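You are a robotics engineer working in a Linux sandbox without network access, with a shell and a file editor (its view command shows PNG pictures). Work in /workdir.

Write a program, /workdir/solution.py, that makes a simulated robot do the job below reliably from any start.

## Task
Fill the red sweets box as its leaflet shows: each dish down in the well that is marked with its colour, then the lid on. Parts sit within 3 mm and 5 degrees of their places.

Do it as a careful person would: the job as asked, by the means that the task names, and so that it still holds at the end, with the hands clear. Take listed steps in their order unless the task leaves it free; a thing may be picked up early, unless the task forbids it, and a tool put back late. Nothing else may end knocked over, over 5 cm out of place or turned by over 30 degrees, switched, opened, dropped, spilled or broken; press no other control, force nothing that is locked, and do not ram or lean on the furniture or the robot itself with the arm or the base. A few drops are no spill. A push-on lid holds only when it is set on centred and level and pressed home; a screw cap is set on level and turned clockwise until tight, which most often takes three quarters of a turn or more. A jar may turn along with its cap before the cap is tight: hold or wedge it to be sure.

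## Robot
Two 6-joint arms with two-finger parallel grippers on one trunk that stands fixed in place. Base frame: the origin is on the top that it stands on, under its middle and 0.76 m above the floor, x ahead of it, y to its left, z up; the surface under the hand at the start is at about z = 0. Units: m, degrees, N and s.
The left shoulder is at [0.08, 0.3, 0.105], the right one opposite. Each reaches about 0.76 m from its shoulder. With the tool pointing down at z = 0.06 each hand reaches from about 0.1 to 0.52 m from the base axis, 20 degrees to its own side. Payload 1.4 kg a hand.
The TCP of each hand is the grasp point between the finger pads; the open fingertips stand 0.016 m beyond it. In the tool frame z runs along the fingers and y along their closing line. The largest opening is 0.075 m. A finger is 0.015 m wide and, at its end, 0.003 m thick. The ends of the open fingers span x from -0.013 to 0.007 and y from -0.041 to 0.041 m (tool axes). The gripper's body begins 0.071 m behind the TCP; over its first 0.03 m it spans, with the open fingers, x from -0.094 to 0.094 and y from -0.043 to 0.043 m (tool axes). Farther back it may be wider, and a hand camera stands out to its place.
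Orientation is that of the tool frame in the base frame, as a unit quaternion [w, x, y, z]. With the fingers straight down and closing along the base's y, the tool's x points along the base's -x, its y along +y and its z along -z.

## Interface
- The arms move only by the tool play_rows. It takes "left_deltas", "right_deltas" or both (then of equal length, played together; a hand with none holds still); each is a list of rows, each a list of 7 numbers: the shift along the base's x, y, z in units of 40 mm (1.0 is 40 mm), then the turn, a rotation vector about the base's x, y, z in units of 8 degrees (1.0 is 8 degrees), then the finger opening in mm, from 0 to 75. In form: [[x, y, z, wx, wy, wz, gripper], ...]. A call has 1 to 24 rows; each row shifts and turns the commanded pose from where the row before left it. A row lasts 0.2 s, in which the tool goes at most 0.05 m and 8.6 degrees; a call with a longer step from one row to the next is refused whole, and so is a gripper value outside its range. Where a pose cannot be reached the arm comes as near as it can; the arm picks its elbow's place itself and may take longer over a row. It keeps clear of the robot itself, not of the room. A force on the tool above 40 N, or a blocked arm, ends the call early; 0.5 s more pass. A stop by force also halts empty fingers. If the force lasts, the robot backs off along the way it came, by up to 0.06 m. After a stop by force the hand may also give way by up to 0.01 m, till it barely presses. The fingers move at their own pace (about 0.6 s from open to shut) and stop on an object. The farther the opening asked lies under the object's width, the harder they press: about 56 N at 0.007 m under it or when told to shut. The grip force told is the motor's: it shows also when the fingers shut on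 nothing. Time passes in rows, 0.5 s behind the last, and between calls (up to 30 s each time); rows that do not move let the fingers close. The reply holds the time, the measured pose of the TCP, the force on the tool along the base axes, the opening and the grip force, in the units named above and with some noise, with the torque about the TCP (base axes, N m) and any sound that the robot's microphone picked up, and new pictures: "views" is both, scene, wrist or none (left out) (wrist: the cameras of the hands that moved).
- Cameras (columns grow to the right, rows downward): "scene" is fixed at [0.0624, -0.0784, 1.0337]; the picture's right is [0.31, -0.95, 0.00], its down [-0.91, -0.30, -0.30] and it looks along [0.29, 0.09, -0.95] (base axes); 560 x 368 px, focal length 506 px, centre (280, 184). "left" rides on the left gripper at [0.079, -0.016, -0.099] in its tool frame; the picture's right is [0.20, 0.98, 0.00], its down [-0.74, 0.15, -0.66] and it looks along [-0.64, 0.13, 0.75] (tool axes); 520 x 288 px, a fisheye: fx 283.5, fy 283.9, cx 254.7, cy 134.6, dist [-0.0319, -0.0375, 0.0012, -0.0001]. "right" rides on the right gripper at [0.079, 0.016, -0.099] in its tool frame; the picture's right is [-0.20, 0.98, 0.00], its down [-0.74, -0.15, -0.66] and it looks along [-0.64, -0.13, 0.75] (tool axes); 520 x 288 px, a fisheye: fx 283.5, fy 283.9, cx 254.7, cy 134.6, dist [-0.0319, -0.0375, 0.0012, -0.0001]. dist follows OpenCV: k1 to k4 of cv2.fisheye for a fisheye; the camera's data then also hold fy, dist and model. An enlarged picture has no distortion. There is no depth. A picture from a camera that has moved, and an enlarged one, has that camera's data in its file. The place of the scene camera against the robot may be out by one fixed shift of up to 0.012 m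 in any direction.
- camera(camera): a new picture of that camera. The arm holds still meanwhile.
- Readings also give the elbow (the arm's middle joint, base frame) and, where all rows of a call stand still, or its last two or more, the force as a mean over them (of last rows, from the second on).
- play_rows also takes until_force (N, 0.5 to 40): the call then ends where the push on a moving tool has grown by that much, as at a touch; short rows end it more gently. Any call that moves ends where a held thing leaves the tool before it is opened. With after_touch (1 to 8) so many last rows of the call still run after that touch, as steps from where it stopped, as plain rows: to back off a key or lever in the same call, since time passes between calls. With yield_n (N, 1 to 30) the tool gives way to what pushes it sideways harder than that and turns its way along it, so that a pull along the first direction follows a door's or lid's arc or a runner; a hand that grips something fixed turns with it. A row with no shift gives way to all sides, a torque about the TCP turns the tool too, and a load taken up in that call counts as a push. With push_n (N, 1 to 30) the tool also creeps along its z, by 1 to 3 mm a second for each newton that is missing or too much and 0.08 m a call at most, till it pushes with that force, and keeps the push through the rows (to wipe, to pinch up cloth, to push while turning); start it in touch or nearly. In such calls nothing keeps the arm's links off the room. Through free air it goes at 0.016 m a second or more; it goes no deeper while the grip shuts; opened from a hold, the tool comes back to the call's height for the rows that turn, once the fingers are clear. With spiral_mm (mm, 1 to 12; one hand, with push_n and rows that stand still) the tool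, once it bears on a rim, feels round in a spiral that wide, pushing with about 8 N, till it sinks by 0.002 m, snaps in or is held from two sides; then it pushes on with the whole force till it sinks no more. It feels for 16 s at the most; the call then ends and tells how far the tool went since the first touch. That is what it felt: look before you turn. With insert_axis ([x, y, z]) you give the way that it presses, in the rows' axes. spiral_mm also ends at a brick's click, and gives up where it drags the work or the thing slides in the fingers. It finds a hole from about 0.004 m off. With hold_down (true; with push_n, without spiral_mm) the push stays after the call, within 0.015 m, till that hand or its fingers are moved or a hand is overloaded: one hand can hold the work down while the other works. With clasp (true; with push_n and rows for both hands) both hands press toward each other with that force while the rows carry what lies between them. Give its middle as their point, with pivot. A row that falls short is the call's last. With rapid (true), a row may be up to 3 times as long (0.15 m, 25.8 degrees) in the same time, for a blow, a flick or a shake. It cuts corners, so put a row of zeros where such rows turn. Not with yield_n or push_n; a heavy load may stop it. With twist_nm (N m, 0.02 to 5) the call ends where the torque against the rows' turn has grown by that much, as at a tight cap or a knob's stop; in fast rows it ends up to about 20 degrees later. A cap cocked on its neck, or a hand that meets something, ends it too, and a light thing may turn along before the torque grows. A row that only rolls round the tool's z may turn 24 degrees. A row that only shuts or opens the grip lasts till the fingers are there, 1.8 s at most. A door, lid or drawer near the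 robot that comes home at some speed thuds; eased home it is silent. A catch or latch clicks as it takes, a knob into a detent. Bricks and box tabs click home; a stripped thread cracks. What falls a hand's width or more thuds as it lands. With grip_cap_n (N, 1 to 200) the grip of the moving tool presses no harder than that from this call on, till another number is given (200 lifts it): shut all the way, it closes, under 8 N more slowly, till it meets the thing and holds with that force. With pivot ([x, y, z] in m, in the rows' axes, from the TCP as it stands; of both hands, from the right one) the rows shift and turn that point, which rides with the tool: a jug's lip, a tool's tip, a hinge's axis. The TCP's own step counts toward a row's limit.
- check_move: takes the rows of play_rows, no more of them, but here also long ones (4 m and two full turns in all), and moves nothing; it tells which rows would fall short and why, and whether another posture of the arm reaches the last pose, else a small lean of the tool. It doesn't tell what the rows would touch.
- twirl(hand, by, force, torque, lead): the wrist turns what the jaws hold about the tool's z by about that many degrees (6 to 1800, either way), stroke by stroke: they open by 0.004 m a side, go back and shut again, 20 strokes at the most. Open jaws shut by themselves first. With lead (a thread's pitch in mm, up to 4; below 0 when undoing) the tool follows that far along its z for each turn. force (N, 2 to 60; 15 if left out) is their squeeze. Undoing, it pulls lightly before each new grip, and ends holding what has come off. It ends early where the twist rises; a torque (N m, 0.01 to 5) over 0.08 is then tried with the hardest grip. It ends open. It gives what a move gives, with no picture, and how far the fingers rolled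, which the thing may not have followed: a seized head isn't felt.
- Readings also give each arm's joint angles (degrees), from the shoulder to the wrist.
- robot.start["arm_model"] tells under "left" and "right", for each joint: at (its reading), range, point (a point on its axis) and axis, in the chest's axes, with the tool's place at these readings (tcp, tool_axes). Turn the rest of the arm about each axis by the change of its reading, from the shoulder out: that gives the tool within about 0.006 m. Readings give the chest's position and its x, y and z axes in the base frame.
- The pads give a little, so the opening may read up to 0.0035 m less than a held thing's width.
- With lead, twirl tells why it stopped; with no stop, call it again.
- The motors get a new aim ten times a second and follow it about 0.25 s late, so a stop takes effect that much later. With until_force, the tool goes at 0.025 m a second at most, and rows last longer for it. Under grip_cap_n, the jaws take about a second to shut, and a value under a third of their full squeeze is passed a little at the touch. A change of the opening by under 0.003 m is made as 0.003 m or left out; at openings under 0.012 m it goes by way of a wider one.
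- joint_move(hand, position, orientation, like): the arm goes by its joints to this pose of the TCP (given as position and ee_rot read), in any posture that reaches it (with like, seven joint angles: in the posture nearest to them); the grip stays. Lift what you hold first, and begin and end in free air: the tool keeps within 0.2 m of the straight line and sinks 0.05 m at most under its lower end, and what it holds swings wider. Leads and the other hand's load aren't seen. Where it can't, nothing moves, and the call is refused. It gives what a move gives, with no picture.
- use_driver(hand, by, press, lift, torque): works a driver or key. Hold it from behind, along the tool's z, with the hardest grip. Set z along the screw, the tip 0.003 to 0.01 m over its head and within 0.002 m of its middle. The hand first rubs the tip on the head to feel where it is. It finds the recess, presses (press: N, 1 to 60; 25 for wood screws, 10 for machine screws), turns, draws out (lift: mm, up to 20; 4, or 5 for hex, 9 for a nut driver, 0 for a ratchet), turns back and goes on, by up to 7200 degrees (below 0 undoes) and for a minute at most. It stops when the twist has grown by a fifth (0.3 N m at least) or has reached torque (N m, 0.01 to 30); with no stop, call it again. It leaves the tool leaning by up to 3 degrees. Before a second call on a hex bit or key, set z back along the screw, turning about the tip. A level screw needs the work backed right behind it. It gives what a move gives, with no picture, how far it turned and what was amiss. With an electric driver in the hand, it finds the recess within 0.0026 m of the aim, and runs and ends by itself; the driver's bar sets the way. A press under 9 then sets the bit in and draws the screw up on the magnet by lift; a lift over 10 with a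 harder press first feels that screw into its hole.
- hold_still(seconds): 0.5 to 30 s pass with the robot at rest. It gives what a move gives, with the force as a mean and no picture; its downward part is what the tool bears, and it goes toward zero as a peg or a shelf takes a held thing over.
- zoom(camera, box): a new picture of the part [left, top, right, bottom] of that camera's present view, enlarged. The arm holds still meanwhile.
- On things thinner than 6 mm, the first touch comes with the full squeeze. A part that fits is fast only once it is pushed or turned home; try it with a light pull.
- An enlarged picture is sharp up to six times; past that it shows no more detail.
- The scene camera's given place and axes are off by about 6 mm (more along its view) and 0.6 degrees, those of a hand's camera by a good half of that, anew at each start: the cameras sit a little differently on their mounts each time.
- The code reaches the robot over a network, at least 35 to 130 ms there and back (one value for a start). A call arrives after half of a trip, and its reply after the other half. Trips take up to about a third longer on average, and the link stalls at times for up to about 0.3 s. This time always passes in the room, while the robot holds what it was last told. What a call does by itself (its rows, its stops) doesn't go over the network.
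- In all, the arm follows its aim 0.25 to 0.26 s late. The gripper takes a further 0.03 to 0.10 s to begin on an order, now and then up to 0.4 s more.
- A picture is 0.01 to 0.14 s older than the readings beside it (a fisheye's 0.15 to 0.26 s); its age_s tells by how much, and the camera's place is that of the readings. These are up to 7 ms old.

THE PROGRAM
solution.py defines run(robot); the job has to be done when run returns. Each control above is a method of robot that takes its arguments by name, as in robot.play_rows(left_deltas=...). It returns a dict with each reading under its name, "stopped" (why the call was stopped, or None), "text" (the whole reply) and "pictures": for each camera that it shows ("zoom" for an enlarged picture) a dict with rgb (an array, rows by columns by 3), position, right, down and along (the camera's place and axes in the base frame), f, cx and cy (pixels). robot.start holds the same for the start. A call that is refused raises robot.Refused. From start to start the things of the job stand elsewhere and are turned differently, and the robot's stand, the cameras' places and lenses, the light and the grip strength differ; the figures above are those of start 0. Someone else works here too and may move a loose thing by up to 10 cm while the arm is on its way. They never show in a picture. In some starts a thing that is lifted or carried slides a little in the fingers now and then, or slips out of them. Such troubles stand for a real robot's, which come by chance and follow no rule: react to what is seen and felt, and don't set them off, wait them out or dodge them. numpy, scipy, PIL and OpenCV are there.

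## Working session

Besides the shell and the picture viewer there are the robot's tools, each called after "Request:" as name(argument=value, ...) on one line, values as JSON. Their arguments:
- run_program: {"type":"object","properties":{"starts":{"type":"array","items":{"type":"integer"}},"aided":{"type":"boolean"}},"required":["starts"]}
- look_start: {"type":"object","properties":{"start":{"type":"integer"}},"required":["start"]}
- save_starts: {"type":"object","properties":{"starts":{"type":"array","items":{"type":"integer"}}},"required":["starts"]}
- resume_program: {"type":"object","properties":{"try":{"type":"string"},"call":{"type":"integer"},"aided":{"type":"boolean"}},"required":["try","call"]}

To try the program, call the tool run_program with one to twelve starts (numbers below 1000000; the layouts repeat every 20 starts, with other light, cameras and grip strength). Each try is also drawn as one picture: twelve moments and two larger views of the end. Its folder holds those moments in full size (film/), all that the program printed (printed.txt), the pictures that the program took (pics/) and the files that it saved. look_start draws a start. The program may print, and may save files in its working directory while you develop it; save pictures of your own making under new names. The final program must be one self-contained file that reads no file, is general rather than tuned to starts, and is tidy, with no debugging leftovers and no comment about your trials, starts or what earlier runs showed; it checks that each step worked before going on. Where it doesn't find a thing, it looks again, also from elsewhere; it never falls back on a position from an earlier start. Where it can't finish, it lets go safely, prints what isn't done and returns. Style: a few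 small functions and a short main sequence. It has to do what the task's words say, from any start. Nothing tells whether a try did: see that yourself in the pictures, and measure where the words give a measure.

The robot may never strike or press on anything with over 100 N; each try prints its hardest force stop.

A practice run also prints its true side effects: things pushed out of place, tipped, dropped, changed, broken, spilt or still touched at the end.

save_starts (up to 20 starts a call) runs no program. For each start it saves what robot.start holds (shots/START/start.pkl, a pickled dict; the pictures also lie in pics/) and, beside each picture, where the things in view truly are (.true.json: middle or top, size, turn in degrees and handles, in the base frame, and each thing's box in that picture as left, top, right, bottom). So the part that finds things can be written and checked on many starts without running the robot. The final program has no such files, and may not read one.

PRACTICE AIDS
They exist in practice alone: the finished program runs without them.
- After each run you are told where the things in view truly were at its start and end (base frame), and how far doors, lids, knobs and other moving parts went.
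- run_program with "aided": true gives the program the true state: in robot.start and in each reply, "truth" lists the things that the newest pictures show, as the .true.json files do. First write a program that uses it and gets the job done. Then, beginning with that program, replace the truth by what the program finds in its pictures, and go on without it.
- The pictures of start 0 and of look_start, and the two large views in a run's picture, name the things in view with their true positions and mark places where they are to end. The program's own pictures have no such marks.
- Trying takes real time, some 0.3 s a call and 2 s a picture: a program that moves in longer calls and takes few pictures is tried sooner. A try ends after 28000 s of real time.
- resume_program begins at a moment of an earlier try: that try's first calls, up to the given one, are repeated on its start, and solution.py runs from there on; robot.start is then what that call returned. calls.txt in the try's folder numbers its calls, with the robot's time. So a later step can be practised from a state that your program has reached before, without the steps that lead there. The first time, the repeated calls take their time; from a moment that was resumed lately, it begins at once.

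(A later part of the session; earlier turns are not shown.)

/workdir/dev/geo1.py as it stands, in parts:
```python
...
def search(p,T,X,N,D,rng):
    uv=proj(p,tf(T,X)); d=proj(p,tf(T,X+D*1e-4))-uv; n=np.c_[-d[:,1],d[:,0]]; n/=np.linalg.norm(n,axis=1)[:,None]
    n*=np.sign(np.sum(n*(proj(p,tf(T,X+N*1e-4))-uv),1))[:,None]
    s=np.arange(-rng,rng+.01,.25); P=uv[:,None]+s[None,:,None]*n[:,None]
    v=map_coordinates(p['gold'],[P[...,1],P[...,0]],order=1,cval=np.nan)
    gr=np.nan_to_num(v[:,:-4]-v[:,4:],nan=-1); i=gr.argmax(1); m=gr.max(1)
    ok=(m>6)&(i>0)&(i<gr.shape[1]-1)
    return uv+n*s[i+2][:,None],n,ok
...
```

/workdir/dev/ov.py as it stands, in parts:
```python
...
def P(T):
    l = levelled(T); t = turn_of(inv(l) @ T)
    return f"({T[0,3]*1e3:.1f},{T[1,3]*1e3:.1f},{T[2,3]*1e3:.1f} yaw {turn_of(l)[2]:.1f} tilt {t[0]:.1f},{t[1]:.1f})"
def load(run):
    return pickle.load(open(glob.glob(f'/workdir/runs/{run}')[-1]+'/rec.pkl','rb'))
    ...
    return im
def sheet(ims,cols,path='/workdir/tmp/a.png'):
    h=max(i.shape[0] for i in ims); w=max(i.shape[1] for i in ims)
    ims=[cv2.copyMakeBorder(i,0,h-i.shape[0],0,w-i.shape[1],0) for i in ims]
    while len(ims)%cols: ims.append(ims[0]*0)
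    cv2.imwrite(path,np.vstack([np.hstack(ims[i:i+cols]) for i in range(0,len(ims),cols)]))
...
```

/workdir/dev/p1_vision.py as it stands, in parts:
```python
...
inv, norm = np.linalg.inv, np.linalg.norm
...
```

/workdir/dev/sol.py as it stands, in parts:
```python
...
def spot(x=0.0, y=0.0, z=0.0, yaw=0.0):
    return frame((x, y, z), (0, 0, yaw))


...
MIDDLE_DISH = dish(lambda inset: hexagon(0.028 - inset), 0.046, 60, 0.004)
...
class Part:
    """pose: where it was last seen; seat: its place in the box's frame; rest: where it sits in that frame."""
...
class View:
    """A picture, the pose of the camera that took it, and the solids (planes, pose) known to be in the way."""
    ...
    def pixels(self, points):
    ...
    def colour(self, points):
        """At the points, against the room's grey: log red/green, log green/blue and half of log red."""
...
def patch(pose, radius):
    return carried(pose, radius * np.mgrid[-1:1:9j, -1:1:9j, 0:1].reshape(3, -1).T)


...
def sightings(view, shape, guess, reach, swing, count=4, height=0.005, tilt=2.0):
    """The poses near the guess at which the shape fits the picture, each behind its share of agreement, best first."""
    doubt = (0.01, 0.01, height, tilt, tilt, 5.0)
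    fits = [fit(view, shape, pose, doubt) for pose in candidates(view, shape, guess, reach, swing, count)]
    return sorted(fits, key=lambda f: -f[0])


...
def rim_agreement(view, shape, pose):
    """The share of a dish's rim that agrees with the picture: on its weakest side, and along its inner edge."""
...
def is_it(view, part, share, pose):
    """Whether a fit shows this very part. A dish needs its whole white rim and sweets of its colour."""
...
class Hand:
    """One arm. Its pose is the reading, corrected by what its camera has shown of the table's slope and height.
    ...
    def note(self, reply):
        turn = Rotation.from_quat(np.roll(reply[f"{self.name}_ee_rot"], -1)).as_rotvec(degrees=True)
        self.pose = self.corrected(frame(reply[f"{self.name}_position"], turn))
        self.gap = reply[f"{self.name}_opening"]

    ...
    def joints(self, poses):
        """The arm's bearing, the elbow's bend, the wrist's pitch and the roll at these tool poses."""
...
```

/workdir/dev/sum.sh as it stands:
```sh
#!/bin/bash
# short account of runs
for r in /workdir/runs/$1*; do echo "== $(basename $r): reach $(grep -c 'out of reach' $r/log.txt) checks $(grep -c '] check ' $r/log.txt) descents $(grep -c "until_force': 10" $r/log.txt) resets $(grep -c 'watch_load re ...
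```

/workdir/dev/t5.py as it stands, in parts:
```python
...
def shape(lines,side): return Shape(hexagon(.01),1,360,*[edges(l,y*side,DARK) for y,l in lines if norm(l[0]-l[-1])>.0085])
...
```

Request:
run_program(starts=[112,113,114,115,116,117,118,119,120,122,124,131])

```text
start 112: the program ran to its end; ended at 355 s after 303 calls; force stops 0; side effects: none; picture: runs/021_start112/film.png
truly, at the start (base frame, m): sweets box base middle [0.355, 0.0, 0.011], turned -90.0 degrees; coconut dish middle [0.145, 0.121, 0.015], turned 16.0 degrees; melon seed dish middle [0.445, 0.2, 0.015], turned -94.0 degrees; winter melon dish middle [0.204, 0.343, 0.015], turned 4.0 degrees; kumquat dish middle [0.315, 0.198, 0.015], turned -95.0 degrees; tamarind dish middle [0.345, 0.336, 0.015], turned -103.0 degrees; ginger dish middle [0.486, 0.332, 0.015], turned -84.0 degrees; lotus seed dish middle [0.428, -0.167, 0.023], turned -89.0 degrees; sweets box lid middle [0.258, -0.289, 0.041], turned -85.0 degrees; sweets box leaflet middle [0.641, 0.074, 0.133], turned -90.0 degrees
truly, at the end (base frame, m): sweets box base middle [0.355, 0.0, 0.011], turned -90.0 degrees; coconut dish middle [0.419, 0.0, 0.027], turned -90.0 degrees; melon seed dish middle [0.387, 0.056, 0.027], turned -30.0 degrees; winter melon dish middle [0.323, 0.056, 0.027], turned 30.0 degrees; kumquat dish middle [0.291, 0.0, 0.027], turned 90.0 degrees; tamarind dish middle [0.322, -0.055, 0.027], turned 150.0 degrees; ginger dish middle [0.387, -0.055, 0.027], turned -150.0 degrees; lotus seed dish middle [0.354, 0.0, 0.035], turned -90.0 degrees; sweets box lid middle [0.355, -0.001, 0.053], turned -30.0 degrees
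yellow: it is not where it was
brown: it slipped out of the fingers
The box is filled and closed.
calls 303 cpu 30

start 113: the program ran to its end; ended at 312 s after 260 calls; force stops 0; side effects: none; picture: runs/021_start113/film.png
truly, at the start (base frame, m): sweets box base middle [0.355, 0.0, 0.011], turned -90.0 degrees; coconut dish middle [0.152, 0.05, 0.015], turned -159.0 degrees; melon seed dish middle [0.437, 0.197, 0.015], turned -99.0 degrees; winter melon dish middle [0.233, 0.281, 0.015], turned -103.0 degrees; kumquat dish middle [0.355, 0.19, 0.015], turned -88.0 degrees; tamarind dish middle [0.352, 0.346, 0.015], turned -103.0 degrees; ginger dish middle [0.503, 0.328, 0.015], turned -71.0 degrees; lotus seed dish middle [0.47, -0.165, 0.023], turned -80.0 degrees; sweets box lid middle [0.284, -0.295, 0.041], turned -97.0 degrees; sweets box leaflet middle [0.628, 0.022, 0.133], turned -90.0 degrees; dining chair middle [0.55, 0.403, -0.342], turned 0.0 degrees
truly, at the end (base frame, m): sweets box base middle [0.355, 0.0, 0.011], turned -90.0 degrees; coconut dish middle [0.419, 0.001, 0.027], turned -90.0 degrees; melon seed dish middle [0.387, 0.056, 0.027], turned -30.0 degrees; winter melon dish middle [0.323, 0.055, 0.027], turned 30.0 degrees; kumquat dish middle [0.291, 0.0, 0.027], turned 90.0 degrees; tamarind dish middle [0.322, -0.055, 0.027], turned 150.0 degrees; ginger dish middle [0.387, -0.056, 0.027], turned -150.0 degrees; lotus seed dish middle [0.355, 0.0, 0.035], turned -90.0 degrees; sweets box lid middle [0.354, 0.0, 0.053], turned -30.0 degrees
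The box is filled and closed.
calls 260 cpu 29

start 114: the program ran to its end; ended at 315 s after 262 calls; force stops 0; side effects: none; picture: runs/021_start114/film.png
truly, at the start (base frame, m): sweets box base middle [0.355, 0.0, 0.011], turned -90.0 degrees; coconut dish middle [0.163, -0.076, 0.015], turned -99.0 degrees; melon seed dish middle [0.458, 0.201, 0.015], turned -99.0 degrees; winter melon dish middle [0.133, 0.135, 0.015], turned -129.0 degrees; kumquat dish middle [0.253, 0.199, 0.015], turned -118.0 degrees; tamarind dish middle [0.273, 0.344, 0.015], turned -110.0 degrees; ginger dish middle [0.42, 0.354, 0.015], turned -86.0 degrees; lotus seed dish middle [0.44, -0.164, 0.023], turned -86.0 degrees; sweets box lid middle [0.272, -0.311, 0.041], turned -93.0 degrees; sweets box leaflet middle [0.625, 0.093, 0.133], turned -91.0 degrees
truly, at the end (base frame, m): sweets box base middle [0.355, 0.0, 0.011], turned -90.0 degrees; coconut dish middle [0.418, 0.0, 0.027], turned -90.0 degrees; melon seed dish middle [0.387, 0.056, 0.027], turned -30.0 degrees; winter melon dish middle [0.322, 0.055, 0.027], turned 30.0 degrees; kumquat dish middle [0.291, 0.0, 0.027], turned 90.0 degrees; tamarind dish middle [0.323, -0.055, 0.027], turned 150.0 degrees; ginger dish middle [0.387, -0.056, 0.027], turned -150.0 degrees; lotus seed dish middle [0.355, 0.0, 0.035], turned -90.0 degrees; sweets box lid middle [0.355, -0.001, 0.053], turned -30.0 degrees
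The box is filled and closed.
calls 262 cpu 29

start 115: the program ran to its end; ended at 422 s after 349 calls; force stops 0; side effects: none; picture: runs/021_start115/film.png
truly, at the start (base frame, m): sweets box base middle [0.355, 0.0, 0.011], turned -90.0 degrees; coconut dish middle [0.192, 0.235, 0.015], turned -26.0 degrees; melon seed dish middle [0.439, 0.201, 0.015], turned -87.0 degrees; winter melon dish middle [0.187, 0.35, 0.015], turned 149.0 degrees; kumquat dish middle [0.354, 0.203, 0.015], turned -96.0 degrees; tamarind dish middle [0.32, 0.326, 0.015], turned -87.0 degrees; ginger dish middle [0.431, 0.33, 0.015], turned -84.0 degrees; lotus seed dish middle [0.47, -0.165, 0.023], turned -80.0 degrees; sweets box lid middle [0.284, -0.285, 0.041], turned -86.0 degrees; sweets box leaflet middle [0.62, 0.038, 0.133], turned -90.0 degrees
truly, at the end (base frame, m): sweets box base middle [0.355, 0.0, 0.011], turned -90.0 degrees; coconut dish middle [0.419, 0.0, 0.027], turned -90.0 degrees; melon seed dish middle [0.387, 0.055, 0.027], turned -30.0 degrees; winter melon dish middle [0.323, 0.055, 0.027], turned 30.0 degrees; kumquat dish middle [0.29, 0.001, 0.027], turned 90.0 degrees; tamarind dish middle [0.322, -0.055, 0.027], turned 150.0 degrees; ginger dish middle [0.387, -0.056, 0.027], turned -150.0 degrees; lotus seed dish middle [0.354, 0.0, 0.035], turned -90.0 degrees; sweets box lid middle [0.354, -0.001, 0.053], turned -30.0 degrees
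orange: it is not where it was
The box is filled and closed.
calls 349 cpu 45

start 116: the program ran to its end; ended at 470 s after 359 calls; force stops 0; side effects: none; picture: runs/021_start116/film.png
truly, at the start (base frame, m): sweets box base middle [0.355, 0.0, 0.011], turned -90.0 degrees; coconut dish middle [0.171, 0.031, 0.015], turned -80.0 degrees; melon seed dish middle [0.471, 0.201, 0.015], turned -91.0 degrees; winter melon dish middle [0.265, 0.325, 0.015], turned -90.0 degrees; kumquat dish middle [0.366, 0.225, 0.015], turned -91.0 degrees; tamarind dish middle [0.179, 0.256, 0.015], turned -73.0 degrees; ginger dish middle [0.525, 0.345, 0.015], turned -103.0 degrees; lotus seed dish middle [0.47, -0.165, 0.023], turned -80.0 degrees; sweets box lid middle [0.312, -0.297, 0.041], turned -87.0 degrees; sweets box leaflet middle [0.63, 0.047, 0.133], turned -92.0 degrees
truly, at the end (base frame, m): sweets box base middle [0.355, 0.0, 0.011], turned -90.0 degrees; coconut dish middle [0.419, 0.0, 0.027], turned -90.0 degrees; melon seed dish middle [0.387, 0.056, 0.027], turned -30.0 degrees; winter melon dish middle [0.322, 0.056, 0.027], turned 30.0 degrees; kumquat dish middle [0.291, 0.0, 0.027], turned 90.0 degrees; tamarind dish middle [0.322, -0.055, 0.027], turned 150.0 degrees; ginger dish middle [0.387, -0.056, 0.027], turned -150.0 degrees; lotus seed dish middle [0.354, 0.0, 0.035], turned -90.0 degrees; sweets box lid middle [0.354, -0.001, 0.053], turned -30.0 degrees
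red: it slipped out of the fingers
The box is filled and closed.
calls 359 cpu 44

start 117: the program ran to its end; ended at 304 s after 250 calls; force stops 0; side effects: none; picture: runs/021_start117/film.png
truly, at the start (base frame, m): sweets box base middle [0.355, 0.0, 0.011], turned -90.0 degrees; coconut dish middle [0.16, 0.171, 0.015], turned -89.0 degrees; melon seed dish middle [0.442, 0.198, 0.015], turned -83.0 degrees; winter melon dish middle [0.202, 0.358, 0.015], turned -174.0 degrees; kumquat dish middle [0.342, 0.196, 0.015], turned -96.0 degrees; tamarind dish middle [0.311, 0.335, 0.015], turned -86.0 degrees; ginger dish middle [0.501, 0.329, 0.015], turned -103.0 degrees; lotus seed dish middle [0.47, -0.165, 0.023], turned -80.0 degrees; sweets box lid middle [0.308, -0.295, 0.041], turned -91.0 degrees; sweets box leaflet middle [0.622, 0.044, 0.133], turned -92.0 degrees
truly, at the end (base frame, m): sweets box base middle [0.355, 0.0, 0.011], turned -90.0 degrees; coconut dish middle [0.419, 0.0, 0.027], turned -90.0 degrees; melon seed dish middle [0.388, 0.055, 0.027], turned -30.0 degrees; winter melon dish middle [0.323, 0.056, 0.027], turned 30.0 degrees; kumquat dish middle [0.29, 0.0, 0.027], turned 90.0 degrees; tamarind dish middle [0.322, -0.056, 0.027], turned 150.0 degrees; ginger dish middle [0.387, -0.056, 0.027], turned -150.0 degrees; lotus seed dish middle [0.355, 0.0, 0.035], turned -90.0 degrees; sweets box lid middle [0.354, 0.001, 0.053], turned -30.0 degrees
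The box is filled and closed.
calls 250 cpu 28

start 118: the program ran to its end; ended at 354 s after 296 calls; force stops 0; side effects: none; picture: runs/021_start118/film.png
truly, at the start (base frame, m): sweets box base middle [0.355, 0.0, 0.011], turned -90.0 degrees; coconut dish middle [0.149, 0.129, 0.015], turned 108.0 degrees; melon seed dish middle [0.465, 0.193, 0.015], turned -94.0 degrees; winter melon dish middle [0.213, 0.273, 0.015], turned -70.0 degrees; kumquat dish middle [0.145, -0.019, 0.015], turned -177.0 degrees; tamarind dish middle [0.346, 0.223, 0.015], turned -76.0 degrees; ginger dish middle [0.523, 0.349, 0.015], turned -104.0 degrees; lotus seed dish middle [0.415, -0.201, 0.023], turned -84.0 degrees; sweets box lid middle [0.253, -0.271, 0.041], turned 89.0 degrees; sweets box leaflet middle [0.63, 0.04, 0.133], turned -88.0 degrees
truly, at the end (base frame, m): sweets box base middle [0.355, 0.0, 0.011], turned -90.0 degrees; coconut dish middle [0.419, 0.0, 0.027], turned -91.0 degrees; melon seed dish middle [0.387, 0.055, 0.027], turned -30.0 degrees; winter melon dish middle [0.322, 0.056, 0.027], turned 30.0 degrees; kumquat dish middle [0.291, 0.001, 0.027], turned 90.0 degrees; tamarind dish middle [0.322, -0.055, 0.027], turned 150.0 degrees; ginger dish middle [0.387, -0.056, 0.027], turned -150.0 degrees; lotus seed dish middle [0.355, 0.0, 0.035], turned -90.0 degrees; sweets box lid middle [0.354, -0.001, 0.053], turned 150.0 degrees
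red: it is not where it was
green: it slipped out of the fingers
The box is filled and closed.
calls 296 cpu 30

start 119: the program ran to its end; ended at 324 s after 272 calls; force stops 0; side effects: none; picture: runs/021_start119/film.png
truly, at the start (base frame, m): sweets box base middle [0.355, 0.0, 0.011], turned -90.0 degrees; coconut dish middle [0.163, 0.04, 0.015], turned -65.0 degrees; melon seed dish middle [0.429, 0.196, 0.015], turned -98.0 degrees; winter melon dish middle [0.189, 0.339, 0.015], turned -115.0 degrees; kumquat dish middle [0.189, 0.203, 0.015], turned -95.0 degrees; tamarind dish middle [0.343, 0.332, 0.015], turned -94.0 degrees; ginger dish middle [0.529, 0.33, 0.015], turned -78.0 degrees; lotus seed dish middle [0.47, -0.165, 0.023], turned -80.0 degrees; sweets box lid middle [0.285, -0.311, 0.041], turned -109.0 degrees; sweets box leaflet middle [0.619, 0.02, 0.133], turned -90.0 degrees
truly, at the end (base frame, m): sweets box base middle [0.355, 0.0, 0.011], turned -90.0 degrees; coconut dish middle [0.419, 0.0, 0.027], turned -90.0 degrees; melon seed dish middle [0.387, 0.055, 0.027], turned -30.0 degrees; winter melon dish middle [0.323, 0.056, 0.027], turned 30.0 degrees; kumquat dish middle [0.29, 0.001, 0.027], turned 90.0 degrees; tamarind dish middle [0.322, -0.055, 0.027], turned 150.0 degrees; ginger dish middle [0.386, -0.056, 0.027], turned -150.0 degrees; lotus seed dish middle [0.355, 0.0, 0.035], turned -90.0 degrees; sweets box lid middle [0.354, -0.001, 0.053], turned -90.0 degrees
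The box is filled and closed.
calls 272 cpu 30

start 120: the program ran to its end; ended at 462 s after 405 calls; force stops 0; side effects: none; picture: runs/021_start120/film.png
truly, at the start (base frame, m): sweets box base middle [0.359, -0.008, 0.011], turned -91.0 degrees; coconut dish middle [0.18, 0.171, 0.015], turned -92.0 degrees; melon seed dish middle [0.432, 0.192, 0.015], turned -90.0 degrees; winter melon dish middle [0.184, 0.3, 0.015], turned -23.0 degrees; kumquat dish middle [0.344, 0.194, 0.015], turned -83.0 degrees; tamarind dish middle [0.305, 0.362, 0.015], turned -108.0 degrees; ginger dish middle [0.411, 0.327, 0.015], turned -82.0 degrees; lotus seed dish middle [0.174, 0.019, 0.023], turned -61.0 degrees; sweets box lid middle [0.255, -0.298, 0.041], turned -81.0 degrees; sweets box leaflet middle [0.608, 0.108, 0.133], turned -88.0 degrees; dining chair middle [0.55, 0.403, -0.342], turned 0.0 degrees
truly, at the end (base frame, m): sweets box base middle [0.359, -0.008, 0.011], turned -91.0 degrees; coconut dish middle [0.424, -0.009, 0.027], turned -91.0 degrees; melon seed dish middle [0.392, 0.046, 0.027], turned -31.0 degrees; winter melon dish middle [0.329, 0.048, 0.027], turned 29.0 degrees; kumquat dish middle [0.295, -0.007, 0.027], turned 89.0 degrees; tamarind dish middle [0.325, -0.063, 0.027], turned 149.0 degrees; ginger dish middle [0.39, -0.065, 0.027], turned -151.0 degrees; lotus seed dish middle [0.359, -0.008, 0.035], turned -91.0 degrees; sweets box lid middle [0.358, -0.009, 0.053], turned -31.0 degrees
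yellow: the hand does not get to its place
The box is filled and closed.
calls 405 cpu 45

start 122: the program ran to its end; ended at 424 s after 348 calls; force stops 0; side effects: none; picture: runs/021_start122/film.png
truly, at the start (base frame, m): sweets box base middle [0.355, 0.0, 0.011], turned -90.0 degrees; coconut dish middle [0.261, 0.204, 0.015], turned -83.0 degrees; melon seed dish middle [0.412, 0.202, 0.015], turned -90.0 degrees; winter melon dish middle [0.155, 0.228, 0.015], turned -84.0 degrees; kumquat dish middle [0.157, 0.043, 0.015], turned 85.0 degrees; tamarind dish middle [0.254, 0.351, 0.015], turned -118.0 degrees; ginger dish middle [0.478, 0.336, 0.015], turned -72.0 degrees; lotus seed dish middle [0.47, -0.165, 0.023], turned -80.0 degrees; sweets box lid middle [0.311, -0.308, 0.041], turned -93.0 degrees; sweets box leaflet middle [0.639, 0.113, 0.133], turned -91.0 degrees; dining chair middle [0.55, 0.403, -0.342], turned 0.0 degrees
truly, at the end (base frame, m): sweets box base middle [0.355, 0.0, 0.011], turned -90.0 degrees; coconut dish middle [0.418, 0.0, 0.027], turned -90.0 degrees; melon seed dish middle [0.387, 0.055, 0.027], turned -30.0 degrees; winter melon dish middle [0.323, 0.055, 0.027], turned 30.0 degrees; kumquat dish middle [0.29, 0.001, 0.027], turned 90.0 degrees; tamarind dish middle [0.322, -0.055, 0.027], turned 150.0 degrees; ginger dish middle [0.387, -0.056, 0.027], turned -150.0 degrees; lotus seed dish middle [0.355, 0.0, 0.035], turned -89.0 degrees; sweets box lid middle [0.355, -0.001, 0.053], turned -30.0 degrees
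orange: it is not where it was
green: the fingers do not get round it
lid: the box is not where it was
The box is filled and closed.
calls 348 cpu 46

start 124: the program ran to its end; ended at 371 s after 365 calls; force stops 0; side effects: none; picture: runs/021_start124/film.png
truly, at the start (base frame, m): sweets box base middle [0.355, 0.0, 0.011], turned -90.0 degrees; coconut dish middle [0.169, 0.092, 0.015], turned -32.0 degrees; melon seed dish middle [0.455, 0.198, 0.015], turned -95.0 degrees; winter melon dish middle [0.17, 0.305, 0.015], turned -93.0 degrees; kumquat dish middle [0.289, 0.201, 0.015], turned -107.0 degrees; tamarind dish middle [0.33, 0.353, 0.015], turned -91.0 degrees; ginger dish middle [0.445, 0.365, 0.015], turned -85.0 degrees; lotus seed dish middle [0.47, -0.165, 0.023], turned -80.0 degrees; sweets box lid middle [0.319, -0.277, 0.041], turned -88.0 degrees; sweets box leaflet middle [0.615, 0.065, 0.133], turned -90.0 degrees
truly, at the end (base frame, m): sweets box base middle [0.355, 0.0, 0.011], turned -90.0 degrees; coconut dish middle [0.419, 0.0, 0.027], turned -90.0 degrees; melon seed dish middle [0.387, 0.056, 0.027], turned -30.0 degrees; winter melon dish middle [0.323, 0.056, 0.027], turned 30.0 degrees; kumquat dish middle [0.29, -0.001, 0.027], turned 90.0 degrees; tamarind dish middle [0.323, -0.055, 0.027], turned 150.0 degrees; ginger dish middle [0.387, -0.056, 0.027], turned -150.0 degrees; lotus seed dish middle [0.355, 0.0, 0.035], turned -90.0 degrees; sweets box lid middle [0.355, -0.001, 0.053], turned -30.0 degrees
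white: it slipped out of the fingers
green: the fingers do not get round it
yellow: it slipped out of the fingers
The box is filled and closed.
calls 365 cpu 35

start 131: the program ran to its end; ended at 310 s after 262 calls; force stops 0; side effects: none; picture: runs/021_start131/film.png
truly, at the start (base frame, m): sweets box base middle [0.355, 0.0, 0.011], turned -90.0 degrees; coconut dish middle [0.179, 0.113, 0.015], turned -8.0 degrees; melon seed dish middle [0.45, 0.206, 0.015], turned -89.0 degrees; winter melon dish middle [0.265, 0.325, 0.015], turned -90.0 degrees; kumquat dish middle [0.345, 0.204, 0.015], turned -87.0 degrees; tamarind dish middle [0.167, 0.231, 0.015], turned 69.0 degrees; ginger dish middle [0.51, 0.348, 0.015], turned -87.0 degrees; lotus seed dish middle [0.47, -0.165, 0.023], turned -80.0 degrees; sweets box lid middle [0.237, -0.278, 0.041], turned -95.0 degrees; sweets box leaflet middle [0.622, 0.047, 0.133], turned -88.0 degrees
truly, at the end (base frame, m): sweets box base middle [0.355, 0.0, 0.011], turned -90.0 degrees; coconut dish middle [0.419, -0.001, 0.027], turned -90.0 degrees; melon seed dish middle [0.387, 0.055, 0.027], turned -30.0 degrees; winter melon dish middle [0.323, 0.056, 0.027], turned 30.0 degrees; kumquat dish middle [0.291, 0.001, 0.027], turned 90.0 degrees; tamarind dish middle [0.323, -0.056, 0.027], turned 150.0 degrees; ginger dish middle [0.388, -0.055, 0.027], turned -150.0 degrees; lotus seed dish middle [0.355, 0.0, 0.035], turned -90.0 degrees; sweets box lid middle [0.355, -0.001, 0.053], turned -30.0 degrees
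The box is filled and closed.
calls 262 cpu 28
```

```bash
cd /workdir; dev/sum.sh 021 110
```

```text
== 021_start112: reach 0 checks 5 descents 8 resets 13 picks 12
[150 170s] ! SETBACK bring it is not where it was
[155 176s] < find_again ('(558.4,360.1,-3.1 yaw 13.3 tilt 0.9,-1.0)', None)
[209 246s] ! SETBACK bring it slipped out of the fingers
[214 253s] < find_again ('(345.0,341.0,-3.8 yaw -10.9 tilt 1.2,0.1)', None)
== 021_start113: reach 0 checks 0 descents 8 resets 10 picks 9
== 021_start114: reach 0 checks 0 descents 8 resets 10 picks 8
[60 90s] < find_again ('(159.0,-83.1,6.2 yaw -9.9 tilt -1.5,-0.6)', None)
[146 180s] < find_again ('(421.0,358.7,-3.8 yaw 2.7 tilt 1.6,-0.9)', None)
== 021_start115: reach 0 checks 3 descents 8 resets 11 picks 11
[108 154s] < find_again ('(245.8,257.4,0.2 yaw 89.9 tilt -1.4,-1.6)', None)
[145 189s] ! SETBACK bring it is not where it was
[152 201s] < find_again ('(301.4,219.3,-0.8 yaw -2.0 tilt 1.4,-1.7)', None)
== 021_start116: reach 0 checks 0 descents 8 resets 13 picks 10
[113 192s] ! SETBACK bring it slipped out of the fingers
[118 200s] < find_again ('(471.4,209.2,-0.3 yaw -5.0 tilt 0.6,-0.5)', None)
== 021_start117: reach 0 checks 0 descents 8 resets 8 picks 8
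== 021_start118: reach 0 checks 0 descents 8 resets 15 picks 12
[22 38s] ! SETBACK bring it is not where it was
[27 45s] < find_again ('(470.1,120.6,-2.6 yaw -7.4 tilt 0.0,-0.6)', None)
[146 181s] ! SETBACK bring it slipped out of the fingers
[151 186s] < find_again ('(272.0,175.1,-1.0 yaw 58.6 tilt -0.7,-0.3)', None)
== 021_start119: reach 0 checks 0 descents 8 resets 10 picks 9
[45 59s] < find_again ('(165.5,41.3,2.5 yaw 25.3 tilt -1.0,0.1)', None)
[111 128s] < find_again ('(188.8,343.3,0.6 yaw -24.5 tilt 2.1,1.8)', None)
== 021_start120: reach 7 checks 26 descents 8 resets 14 picks 10
[262 302s] ! SETBACK bring the hand does not get to its place
[281 329s] < find_again ('(378.7,-50.2,23.3 yaw -64.8 tilt -2.3,3.6)', None)
== 021_start122: reach 2 checks 16 descents 8 resets 11 picks 12
[76 87s] ! SETBACK bring it is not where it was
[89 114s] < find_again ('(116.3,-52.3,5.3 yaw 168.4 tilt 1.5,-0.8)', None)
[141 165s] ! SETBACK bring the fingers do not get round it
[304 362s] ! SETBACK bring the box is not where it was
== 021_start124: reach 1 checks 54 descents 8 resets 13 picks 12
[53 69s] ! SETBACK bring it slipped out of the fingers
[58 74s] < find_again ('(241.3,74.6,12.2 yaw 33.8 tilt -23.5,-9.8)', None)
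[159 165s] ! SETBACK bring the fingers do not get round it
[242 228s] ! SETBACK bring it slipped out of the fingers
[247 235s] < find_again ('(447.0,367.3,-1.2 yaw 4.7 tilt 0.9,-0.6)', None)
== 021_start131: reach 0 checks 3 descents 8 resets 9 picks 9
```

```bash
cd /workdir; f(){ sed 's/^ *//' | sed 's/shares.*REL/REL/; s/ F \[/ F[/; s/  */ /g' | cut -c1-${1:-210}; }; awk '/> bring yellow/{f=1} f' runs/021_start120/log.txt | grep -v "sight yellow\|\] check\|watch_load" | f 230 | sed -n '2p;14,52p'
```

```text
[225 268s] < plan left direct=True grasp yaw -90 lean 20 goal (32.2,-55.7,12.0 yaw -60.0 tilt 0.0,0.0)
[238 287s] left 23 rows d [ -19.4 -399.1 -0.7] [ 6.5 -0.6 -69.3] -> [392.3 -86.5 104.6] F[0.9, -2.0, -1.5] gap 0.0556 
[239 288s] left 1 rows d [-3.6 12.6 1.2] [ 3.6 1.1 -0.1] -> [388.6 -76.8 104.1] F[0.6, -3.1, -0.9] gap 0.0556 left hand out of reach, approached as far as the arm can: row 1 (row 1: joint 4 at its end (1 is at the shoulder); short
[240 288s] sight box True (345.1,-19.4,1.3 yaw -0.9 tilt 0.6,0.6) REL (6.9,8.3,56.0 yaw -0.2 tilt 1.5,-3.3) 
[241 289s] left 1 rows d [-9.1 0.7 2.1] [ 2.2 3. -0.1] -> [389.1 -77.3 106.3] F[-1.0, 3.8, -3.4] gap 0.0556 left hand out of reach, approached as far as the arm can: row 1 (row 1: joint 4 at its end (1 is at the shoulder); short b
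[241 289s] > steer 
[242 289s] sight box True (345.2,-20.0,1.4 yaw -0.8 tilt 0.5,0.8) REL (7.2,8.4,58.1 yaw -0.2 tilt 1.8,-4.1) 
[243 291s] left 1 rows d [ -9.3 0.9 -22. ] [ 2.7 3.7 -0.2] -> [378.3 -74.1 80.5] F[-0.8, 4.2, -2.1] gap 0.0556 {'until_force': 15} 
[244 291s] sight box True (342.9,-21.3,-0.8 yaw -1.1 tilt 0.8,0.9) REL (-3.5,3.5,34.8 yaw -0.2 tilt 1.3,1.1) 
[245 292s] left 1 rows d [-1. -4. 1.2] [-1.6 0.6 0.1] -> [377.4 -78.6 82.7] F[0.0, -2.3, -2.0] gap 0.0556 
[246 292s] sight box True (342.6,-21.2,-0.5 yaw -1.0 tilt 0.6,1.2) REL (0.4,0.3,36.8 yaw -0.2 tilt 1.2,0.7) 
[246 292s] > steer 
[247 292s] sight box True (342.8,-21.4,-0.4 yaw -1.0 tilt 0.6,1.1) REL (0.2,0.2,36.6 yaw -0.2 tilt 1.1,0.8) 
[248 294s] left 1 rows d [ -0.3 0.9 -21.6] [-1.2 0.6 0.1] -> [371.6 -68. 64.5] F[1.6, -1.8, 0.6] gap 0.0556 {'until_force': 15} 
[249 294s] sight box True (345.8,-20.8,-0.7 yaw -0.1 tilt 0.1,1.0) REL (-13.9,-4.4,18.2 yaw -0.6 tilt -0.5,4.2) 
[250 295s] left 1 rows d [ 9.3 -8. -3.2] [-3.4 -2.5 0.9] -> [380.5 -74.6 59.7] F[1.8, -3.9, -0.8] gap 0.0556 
[251 295s] sight box True (346.4,-22.1,0.5 yaw -0.2 tilt -0.3,1.0) REL (-2.0,0.1,10.9 yaw -0.2 tilt -0.7,-1.2) 
[252 296s] left 1 rows d [ 0.9 -2.5 4.1] [ 1.4 -0. 0.2] -> [382.2 -78.8 64.3] F[-1.0, 2.3, -0.9] gap 0.0556 
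[253 296s] sight box True (344.6,-22.8,-0.3 yaw -0.4 tilt 0.2,1.1) REL (2.6,2.1,16.9 yaw 0.4 tilt 0.1,-1.8) 
[254 297s] left 1 rows d [-2.6 0.4 -1.9] [ 1.6 0.9 -0.5] -> [381.1 -79.7 61.7] F[-1.3, 2.6, -1.7] gap 0.0556 
[255 297s] sight box True (344.2,-22.5,-1.0 yaw -0.6 tilt 0.2,1.3) REL (2.5,0.9,15.3 yaw 0.0 tilt 0.2,-1.0) 
[256 298s] left 1 rows d [-1.7 1.3 -0.2] [ 0.7 0.6 -0.1] -> [382.3 -84.6 61.7] F[-2.0, 4.6, -2.7] gap 0.0556 
[257 298s] sight box True (344.1,-23.2,-0.9 yaw -0.4 tilt 0.2,1.4) REL (7.3,-0.3,15.2 yaw -0.0 tilt 0.3,-2.0) 
[258 300s] left 1 rows d [-2.7 5.6 -0.1] [ 1.6 1.2 -0.1] -> [383.1 -86.1 61.4] F[1.6, -4.3, 1.5] gap 0.0556 
[259 300s] sight box True (343.5,-21.7,0.8 yaw -0.6 tilt 0.3,1.6) REL (10.9,-0.3,13.5 yaw -0.0 tilt 0.4,-2.8) 
[260 301s] left 1 rows d [-4.2 8.4 1.6] [ 2.2 1.6 -0.2] -> [381.3 -82.7 61.1] F[-0.8, 2.6, -3.4] gap 0.0556 left hand out of reach, approached as far as the arm can: row 1 (row 1: joint 4 at its end (1 is at the shoulder); short b
[261 301s] sight box True (343.7,-21.7,-0.3 yaw -0.5 tilt 0.3,1.7) REL (6.3,-0.6,14.3 yaw -0.4 tilt 0.4,-1.8) 
[262 302s] left 1 rows d [-1.9 5.1 0.7] [1.4 1.3 0.3] -> [377.7 -75.2 58.6] F[1.7, -2.5, -0.8] gap 0.0556 
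[262 302s] ! SETBACK steer the hand does not get to its place
[262 302s] ! SETBACK lower_into_box the hand does not get to its place
[262 302s] ! SETBACK bring the hand does not get to its place
[263 302s] left 1 rows d [0. 0. 8.7] [-0. -0. -0.] -> [379.3 -77.3 62.6] F[-1.7, 2.5, -2.5] gap 0.0556 left hand out of reach, approached as far as the arm can: row 1 (row 1: joint 4 at its end (1 is at the shoulder); short by 0.0
[263 302s] > set_down 
[264 303s] left 15 rows d [-202.1 -23.6 43.9] [ 0.2 -1.4 -29.2] -> [377.8 -76.2 68.8] F[1.8, -2.9, -1.2] gap 0.0556 left hand out of reach, approached as far as the arm can: row 1 (row 1: joint 4 at its end (1 is at the shoulder);
[265 304s] left 15 rows d [-200.6 -24.7 37.7] [ 0.3 -1.4 -28.8] -> [377.4 -74.4 72.9] F[0.7, -2.3, -1.5] gap 0.0556 left hand out of reach, approached as far as the arm can: row 1 (row 1: joint 4 at its end (1 is at the shoulder);
[266 305s] left 15 rows d [-200.2 -26.5 33.6] [ 0.5 -1.4 -28.9] -> [379.1 -76.5 77.4] F[-0.4, 1.8, -1.8] gap 0.0556 left hand out of reach, approached as far as the arm can: row 1 (row 1: joint 4 at its end (1 is at the shoulder);
[268 307s] left 2 rows d [ -0.2 -0.8 -45.9] [ 1.6 -0.3 0. ] -> [369.6 -68.9 59.6] F[-1.1, 1.8, -1.6] gap 0.0556 {'until_force': 8} stopped in row 2 (left hand): the force on the tool changed by as much as was asked; the commanded 
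[269 308s] left 3 rows d [0. 0. 0.] [0. 0. 0.] -> [369.5 -68.5 59.1] F[1.3, -1.1, 0.5] gap 0.0657 
[270 309s] left 1 rows d [ 0. 0. 13.6] [ 0. 0. -0.] -> [372. -71.6 73.9] F[-1.0, 1.6, -1.4] gap 0.0657 
[270 309s] > bring yellow
```

```bash
cd /workdir; f(){ sed 's/^ *//' | sed 's/ F \[/ F[/; s/  */ /g' | cut -c1-${1:-210}; }; grep -B12 "SETBACK pick_up the fingers do not" runs/021_start122/log.txt | f 260|grep -v steer; echo; grep -B9 "SETBACK pick_up the fingers do not" runs/021_start124/log.txt | f 260|grep -v steer; echo; grep -B9 "SETBACK bring the box" runs/021_start122/log.txt | f; echo; grep -E "survey|> bring|plan" runs/021_start116/log.txt | head -4 | f 400
```

```text
[133 155s] right 24 rows d [ 37.7 325.5 -15.1] [-5.1 -8.6 77.2] -> [ 158.2 -126.5 127.6] F[-0.5, -0.7, 0.1] gap 0.0704 
[134 159s] right 19 rows d [ -2.9 292.4 -43. ] [ 14.6 -11.7 87.3] -> [157.1 166. 86.3] F[0.2, 0.1, 1.0] gap 0.0704 
[135 159s] sight green True (151.8,228.4,9.2 yaw 1.6 tilt 1.0,1.6) shares 0.30 0.98 0.81 0.84 0.72 
[135 159s] is_it green True rim 0.93 1.00 [-0.34, 0.43, -0.22]
[135 159s] > pick_up 
[136 159s] sight green True (151.2,228.0,10.2 yaw 1.6 tilt 0.9,1.7) shares 0.98 
[137 162s] right 2 rows d [ -4.8 54.1 -13.5] [ 0.1 0.1 -4.7] -> [151.7 218.9 72.8] F[0.9, -0.9, 0.1] gap 0.0704 {'until_force': 15} 
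[138 162s] sight green True (144.4,228.6,12.1 yaw 1.9 tilt 0.9,2.0) shares 0.76 0.92 0.92 0.92 0.92 
[139 164s] right 1 rows d [-6. 1.8 2. ] [-0.4 -0.1 -0.2] -> [145.2 221.1 75.3] F[-1.2, -1.5, -0.9] gap 0.0704 
[140 164s] sight green True (144.7,228.0,12.1 yaw 1.8 tilt 0.9,2.1) shares 0.98 
[141 165s] right 2 rows d [ 0.8 -1. -30.6] [-0.2 0.2 0.1] -> [145.1 220.2 57.8] F[-0.6, 0.6, 1.4] gap 0.0704 {'until_force': 12} right hand out of reach, approached as far as the arm can: row 2 (row 2: the arm would meet the robot's body; short by 0.012 m and 
[141 165s] ! SETBACK pick_up the fingers do not get round it

[154 161s] left 5 rows d [-88.6 15.6 -22.1] [-1.1 0.6 7.4] -> [170.8 309. 106.4] F[0.7, 0.1, -0.1] gap 0.0703 
[155 161s] sight green True (170.2,300.4,4.5 yaw -3.0 tilt -0.5,0.4) shares 0.70 1.00 0.72 0.71 0.66 
[155 161s] is_it green True rim 1.00 1.00 [-0.34, 0.48, -0.28]
[155 161s] > pick_up 
[156 161s] sight green True (171.7,300.5,4.9 yaw -2.8 tilt -0.2,0.6) shares 1.00 
[157 164s] left 2 rows d [ 0.9 -9.4 -37.2] [-0. 0.3 0. ] -> [169.7 299.5 71.7] F[1.3, 1.8, 0.6] gap 0.0703 {'until_force': 15} 
[158 164s] sight green True (172.7,301.1,3.9 yaw -2.8 tilt 1.7,-1.5) shares 0.92 
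[159 165s] left 2 rows d [ 1.9 -0.2 -33.5] [-0.2 0.2 0.4] -> [169.3 299.3 71.4] F[0.8, 0.3, 0.1] gap 0.0703 {'until_force': 12} left hand out of reach, approached as far as the arm can: row 1 (row 1: the arm would meet the robot's body; short by 0.017 m and 0.
[159 165s] ! SETBACK pick_up the fingers do not get round it

[301 360s] right 1 rows d [ 8.3 -5.2 4.9] [-0.7 2.5 0.4] -> [358.6 -7.2 166.9] F[-2.1, -0.8, -3.6] gap 0.0248 
[301 360s] > steer 
[302 360s] sight lid True (357.5,-7.6,84.2 yaw 55.0 tilt 0.3,0.8) shares 1.00 
[302 360s] sight box True (356.6,-7.6,3.6 yaw -5.3 tilt -0.9,1.3) shares 0.84 0.84 0.84 0.84 0.84 REL (-1.0,-1.2,68.6 yaw 60.2 tilt -0.2,-0.6) 
[303 362s] right 2 rows d [ 1. 1.1 -32.7] [-0.4 0.5 -0.2] -> [360.1 -6.7 135. ] F[-0.2, -0.4, -2.1] gap 0.0248 {'until_force': 15} 
[304 362s] sight lid True (358.3,-7.4,52.4 yaw 54.9 tilt 0.5,1.3) shares 1.00 
[304 362s] sight box False (356.6,-7.6,3.6 yaw -5.3 tilt -0.9,1.3) shares 0.65 0.65 0.65 0.45 0.65 REL (0.6,-0.5,36.8 yaw 60.2 tilt -0.0,-0.1) 
[304 362s] ! SETBACK steer the box is not where it was
[304 362s] ! SETBACK lower_into_box the box is not where it was
[304 362s] ! SETBACK bring the box is not where it was

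[97 166s] < survey box(344.3,25.7,0.0 yaw 0.4 tilt 0.0,0.0) red(464.4,232.4,0.0 yaw -0.7 tilt 0.0,0.0) white(163.0,59.4,0.0 yaw 10.7 tilt 0.0,0.0) orange(358.6,255.7,0.0 yaw -1.2 tilt 0.0,0.0) green(258.3,357.5,0.0 yaw 0.4 tilt 0.0,0.0) yellow(518.7,377.4,0.0 yaw -12.5 tilt 0.0,0.0) brown(173.4,288.4,0.0 yaw 17.6 tilt 0.0,0.0) pink(478.1,-158.6,0.0 yaw 13.1 tilt 0.0,0.0) lid(404.3,-303.5,0.0 yaw 3
[97 166s] > bring red
[103 180s] < plan left direct=True grasp yaw -90 lean -10 goal (32.2,55.7,12.0 yaw 60.0 tilt 0.0,0.0)
[119 200s] > bring red
```

```bash
cd /workdir/dev; cat t15.py; cat > t26.py <<'EOF'
from sol import *
import pickle,sys,glob
# model pitch against the read joint
for run in sys.argv[1:]:
    rec=pickle.load(open(f'../runs/{run}/rec.pkl','rb'))
    class R: start=rec[0][2]
    H={n:Hand(R,n,s) for n,s in (('left',1),('right',-1))}
    n=0
    for name,k,r in rec[1:]:
        if name=='sight': continue
        n+=1
        if name=='play_rows':
            h='left' if 'left_deltas' in k else 'right'; H[h].note(r); j=r[h+'_joint angles']; m=H[h].joints(H[h].pose)
            if j[4]>82 and (238<=n<=266 or n%25==0): print(n,h,j,m.round(1),'short' if 'out of reach' in r['text'] else '')
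EOF
python3 t26.py 021_start120 | cut -c1-140
```

```text
from ev import *
# replay of the surveys on recorded zooms
import time
for run,lo,hi in (('010_start4',85,94),('010_start4',0,14),('010_start1',0,14),('010_start5',0,14)):
    rec=[r for r in load(run) if r[0]!='sight']; truth={}
    parts=[Part(n,shape_of(n)) for n in COLOURS]+[Part('lid',LID),Part('box',BOX)]; best={}; t0=time.time()
    for name,a,r in rec[lo:hi]:
        for t in r.get('truth') or []: truth[t['name']]=t
        if name!='zoom': continue
        v=View(r['pictures']['zoom'])
        g=np.mgrid[0:.7:.01,-.6:.6:.01,0:1].reshape(3,-1).T; g=g[norm(v.pixels(g)-np.array(v.rgb.shape[1::-1])/2,axis=1).argmin()]
        for S in (OUTER_DISH,MIDDLE_DISH,LID,BOX):
            for s,p in sightings(v,S,spot(*g),.14,180,8 if S is OUTER_DISH else 3,.01,5):
                for part in parts:
                    if part.shape is S and is_it(v,part,s,p): best.setdefault(part.name,[]).append((round(s,2),np.round(rim_agreement(v,S,p),2).tolist() if part.name in COLOURS else [],P(p)))
    print(run,lo,time.time()-t0)
    for n in parts:
        t=truth.get(NAMES[n.name]); b=sorted(best.get(n.name,[]),reverse=True); print('  ',n.name,t and (t['centre'],t['yaw']+90),len(b),*[f'{x[0]} {x[1]} {x[2]}' for x in b[:1]+b[1:][-1:]])
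238 left [61.1, 54.0, 0.0, 37.3, 83.5, 112.3, -89.8] [-61.1  23.9  83.2 -89.9] 
239 left [61.0, 52.3, 0.0, 40.5, 83.9, 112.6, -90.4] [-61.   27.1  83.6 -90.5] short
241 left [61.0, 52.2, 0.0, 40.2, 83.9, 112.6, -90.5] [-60.9  26.3  84.1 -90.5] short
243 left [61.4, 53.5, 0.0, 43.0, 84.0, 111.0, -90.4] [-61.4  29.2  84.1 -90.5] 
245 left [61.5, 53.5, 0.0, 42.0, 83.9, 109.9, -90.4] [-61.5  28.6  83.7 -90.4] 
248 left [61.0, 52.5, 0.0, 47.4, 82.4, 108.2, -90.6] [-60.9  33.7  82.3 -90.7] 
254 left [61.0, 56.6, 0.0, 40.9, 83.4, 109.4, -90.0] [-61.   27.4  83.2 -90.1] 
256 left [61.1, 57.3, 0.0, 39.5, 83.3, 109.3, -89.9] [-61.1  25.5  83.4 -89.8] 
258 left [61.1, 57.7, 0.0, 38.8, 83.2, 109.2, -89.9] [-61.1  25.4  83.  -90.1] 
260 left [61.1, 57.1, 0.0, 40.1, 83.4, 109.2, -90.3] [-61.1  26.2  83.5 -90.4] short
262 left [61.0, 56.1, 0.0, 42.4, 83.7, 109.1, -90.3] [-61.   28.9  83.5 -90.3] 
263 left [61.0, 56.0, 0.0, 41.7, 83.6, 109.1, -90.3] [-61.   28.1  83.5 -90.4] short
264 left [61.1, 54.9, 0.0, 42.4, 83.8, 109.2, -90.6] [-61.   28.7  83.7 -90.7] short
265 left [61.0, 54.0, 0.0, 43.0, 83.9, 109.0, -90.7] [-61.   29.1  84.  -90.7] short
266 left [60.9, 53.9, 0.0, 42.2, 83.8, 109.0, -90.7] [-60.9  28.4  83.8 -90.8] short
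```

```bash
cd /workdir/dev; cat > t27.py <<'EOF'
import pickle,glob,numpy as np,re
for run in sorted(glob.glob('../runs/015*')+glob.glob('../runs/021*')+glob.glob('../runs/01[0-3]*')):
    try: rec=pickle.load(open(f'{run}/rec.pkl','rb'))
    except Exception: continue
    am=rec[0][2]['arm_model']['left']
    js=am['joints'] if 'joints' in am else am
    mx={'left':0,'right':0}; sh=[]
    for name,k,r in rec[1:]:
        if name=='play_rows':
            h='left' if 'left_deltas' in k else 'right'; j=r[h+'_joint angles']; mx[h]=max(mx[h],j[4])
            if 'joint 4 at its end' in r['text']: sh.append(j[4])
    if sh or '120' in run or '101' in run: print(run[8:],mx,sh[:9], [j['range'] for j in js][3] if isinstance(js,list) else str(js)[:300])
    del rec
EOF
python3 t27.py | cut -c1-220
```

```text
010_start5 {'left': 88.3, 'right': 85.4} [87.6, 87.6, 87.7, 87.1, 87.5, 87.1, 87.5, 87.3, 87.5] {'at': [0.26, 24.76, 0.0, 74.42, 80.56, 89.77, 0.32], 'range': [[-148.0, 173.0], [-88.0, 118.0], [0.0, 0.0], [2.0, 175.0], [
011_start2 {'left': 87.6, 'right': 85.1} [87.6] {'at': [0.27, 24.61, 0.0, 75.32, 79.74, 89.88, 0.35], 'range': [[-148.0, 173.0], [-88.0, 118.0], [0.0, 0.0], [2.0, 175.0], [-88.0, 88.0], [2.0, 178.0], [-118.0, 118.0]], 'p
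011_start3 {'left': 87.7, 'right': 84.0} [87.6, 87.7, 87.7, 87.7, 87.6, 87.7] {'at': [0.22, 24.95, 0.0, 72.63, 82.28, 89.76, 0.38], 'range': [[-148.0, 173.0], [-88.0, 118.0], [0.0, 0.0], [2.0, 175.0], [-88.0, 88.0], [2.0
011_start4 {'left': 87.9, 'right': 85.0} [87.7, 87.8, 87.9, 87.7, 87.6, 87.7, 87.6, 87.6, 87.7] {'at': [0.26, 24.98, 0.0, 72.27, 82.98, 89.85, 0.38], 'range': [[-148.0, 173.0], [-88.0, 118.0], [0.0, 0.0], [2.0, 175.0], [
011_start8 {'left': 87.9, 'right': 87.9} [87.6, 87.8, 87.7, 87.6, 87.8, 87.7, 87.7, 87.9, 87.7] {'at': [0.24, 24.95, 0.0, 72.59, 82.39, 89.9, 0.41], 'range': [[-148.0, 173.0], [-88.0, 118.0], [0.0, 0.0], [2.0, 175.0], [-
015_start101 {'left': 86.8, 'right': 82.2} [] {'at': [0.2, 25.0, 0.0, 72.3, 82.79, 89.83, 0.38], 'range': [[-148.0, 173.0], [-88.0, 118.0], [0.0, 0.0], [2.0, 175.0], [-88.0, 88.0], [2.0, 178.0], [-118.0, 118.0]], 'point'
021_start120 {'left': 86.9, 'right': 83.8} [83.9, 83.9, 83.4, 83.6, 83.8, 83.9, 83.8] {'at': [0.21, 24.56, 0.0, 77.91, 77.05, 89.88, 0.37], 'range': [[-148.0, 173.0], [-88.0, 118.0], [0.0, 0.0], [2.0, 175.0], [-88.0, 88.
```

```bash
cd /workdir; python3 - <<'EOF'
import glob,re,numpy as np
st={}
for f in sorted(glob.glob('runs/015*/log.txt')+glob.glob('runs/02[01]*/log.txt')):
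    part=None; mins={}; its={}; low=False
    for l in open(f):
        m=re.search(r'> bring (\w+)',l)
        if m: part=m.group(1); low=False
        if '> lower_into_box' in l: low=True; its[part]=0
        if '> check_seat' in l: low=False
        m=re.search(r'sight box (\w+) .* shares ([0-9. ]+)',l)
        if m and part:
            s=max(map(float,m.group(2).split())); mins[part]=min(mins.get(part,1),s)
            if low: its[part]+=1
    for p in mins: st.setdefault(p,[]).append((mins[p],its.get(p,0)))
for p,v in st.items():
    v=np.array(v); print(p,'min share',np.sort(v[:,0])[:8],'looks',np.sort(v[:,1]).astype(int)[[0,len(v)//2,-4,-3,-2,-1]])
EOF
cd dev; cat > t28.py <<'EOF'
from ev import *
import sys
run=sys.argv[1]; rec=[r for r in load(run) if r[0]!='sight']
for i,(name,a,r) in enumerate(rec[:30]):
    if name!='zoom': continue
    v=View(r['pictures']['zoom'])
    g=np.mgrid[0:.7:.01,-.6:.6:.01,0:1].reshape(3,-1).T; g=g[norm(v.pixels(g)-np.array(v.rgb.shape[1::-1])/2,axis=1).argmin()]
    if norm(g[:2]-(.47,-.165))>.18: continue
    for s,p in sightings(v,MIDDLE_DISH,spot(*g),.14,180,3,.01,5):
        if norm(p[:2,3]-(.47,-.14))<.05: print(i,round(s,2),P(p),np.round(rim_agreement(v,MIDDLE_DISH,p),2),v.colour(patch(p@spot(z=.043),.015)).round(2),is_it(v,Part('pink',MIDDLE_DISH),s,p)); keep=v
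cv2.imwrite('tmp/a.png',keep.rgb[...,::-1].astype(np.uint8))
EOF
python3 t28.py 021_start116; grep -E "rows" ../runs/021_start116/log.txt | head -12 | cut -c1-100
```

```text
red min share [0.94 0.94 0.94 0.94 0.94 0.95 0.95 0.96] looks [ 6  7  8  8  9 10]
white min share [0.88 0.89 0.9  0.9  0.9  0.91 0.91 0.91] looks [ 6  7  8  8  9 11]
orange min share [0.86 0.87 0.89 0.89 0.91 0.91 0.91 0.92] looks [ 6  7  9  9 10 10]
green min share [0.   0.83 0.84 0.85 0.86 0.87 0.87 0.87] looks [6 7 8 8 8 9]
yellow min share [0.11 0.12 0.79 0.81 0.82 0.82 0.82 0.83] looks [ 6  7  9  9  9 11]
brown min share [0.64 0.84 0.85 0.88 0.89 0.9  0.91 0.91] looks [6 7 8 9 9 9]
pink min share [0.74 0.81 0.85 0.85 0.88 0.88 0.9  0.91] looks [6 7 8 9 9 9]
lid min share [0.58 0.65 0.74 0.76 0.76 0.76 0.76 0.76] looks [ 6  7  9 11 11 12]
  [3 5s] left 20 rows d [-278.8  151.9    9.9] [-0.   0.2 69.9] -> [120.5 451.1 139.8] F [0.9, 2.0, 
  [4 10s] right 20 rows d [-279.4 -151.8    9.6] [ -0.1   0.3 -70. ] -> [ 120.1 -451.4  140.4] F [0.
  [14 28s] left 18 rows d [ 239.5 -111.1   10.2] [  0.    0.2 -70. ] -> [359.7 337.8 150.2] F [-0.8,
  [15 32s] right 18 rows d [239.9 111.4   9.6] [ 0.1 -0.  69.6] -> [ 359.6 -338.1  149.9] F [-2.0, 0
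  [25 44s] right 18 rows d [-239.6 -111.9   -9.9] [  0.2  -0.  -69.4] -> [ 119.7 -451.2  139.7] F [1
  [26 49s] left 21 rows d [-212.1 -276.8  -10.2] [ -5.5  -7.6 -70.2] -> [147.4  62.2 140.6] F [-0.1,
  [28 51s] left 9 rows d [112.  -11.4  -0.6] [-0.3 -0.6 18.7] -> [260.1  49.9 139.7] F [-1.0, 0.3, 0
  [30 54s] left 9 rows d [119.4  -9.    0.3] [ 0.   0.3 12.5] -> [379.3  42.8 141. ] F [-1.5, 1.2, -
  [32 58s] left 15 rows d [-190.1  104.5   -1. ] [  0.2   0.2 -10.8] -> [189.3 144.6 138.2] F [0.2, 
  [34 60s] left 7 rows d [53.5 56.4  1.8] [ 0.  -0.1 21.2] -> [242.4 201.5 139.2] F [-0.6, 0.3, -0.2
  [36 63s] left 11 rows d [126.3 -10.    0.8] [-0.5 -0.3  9.3] -> [369.4 191.9 141.1] F [-2.0, -0.1,
  [38 67s] left 15 rows d [-121.4  176.4   -1.1] [ 0.2  0.4 39.2] -> [248.7 369.9 140.2] F [0.4, 0.1Traceback (most recent call last):
  File "/workdir/dev/t28.py", line 11, in <module>
    cv2.imwrite('tmp/a.png',keep.rgb[...,::-1].astype(np.uint8))
                            ^^^^
NameError: name 'keep' is not defined
```

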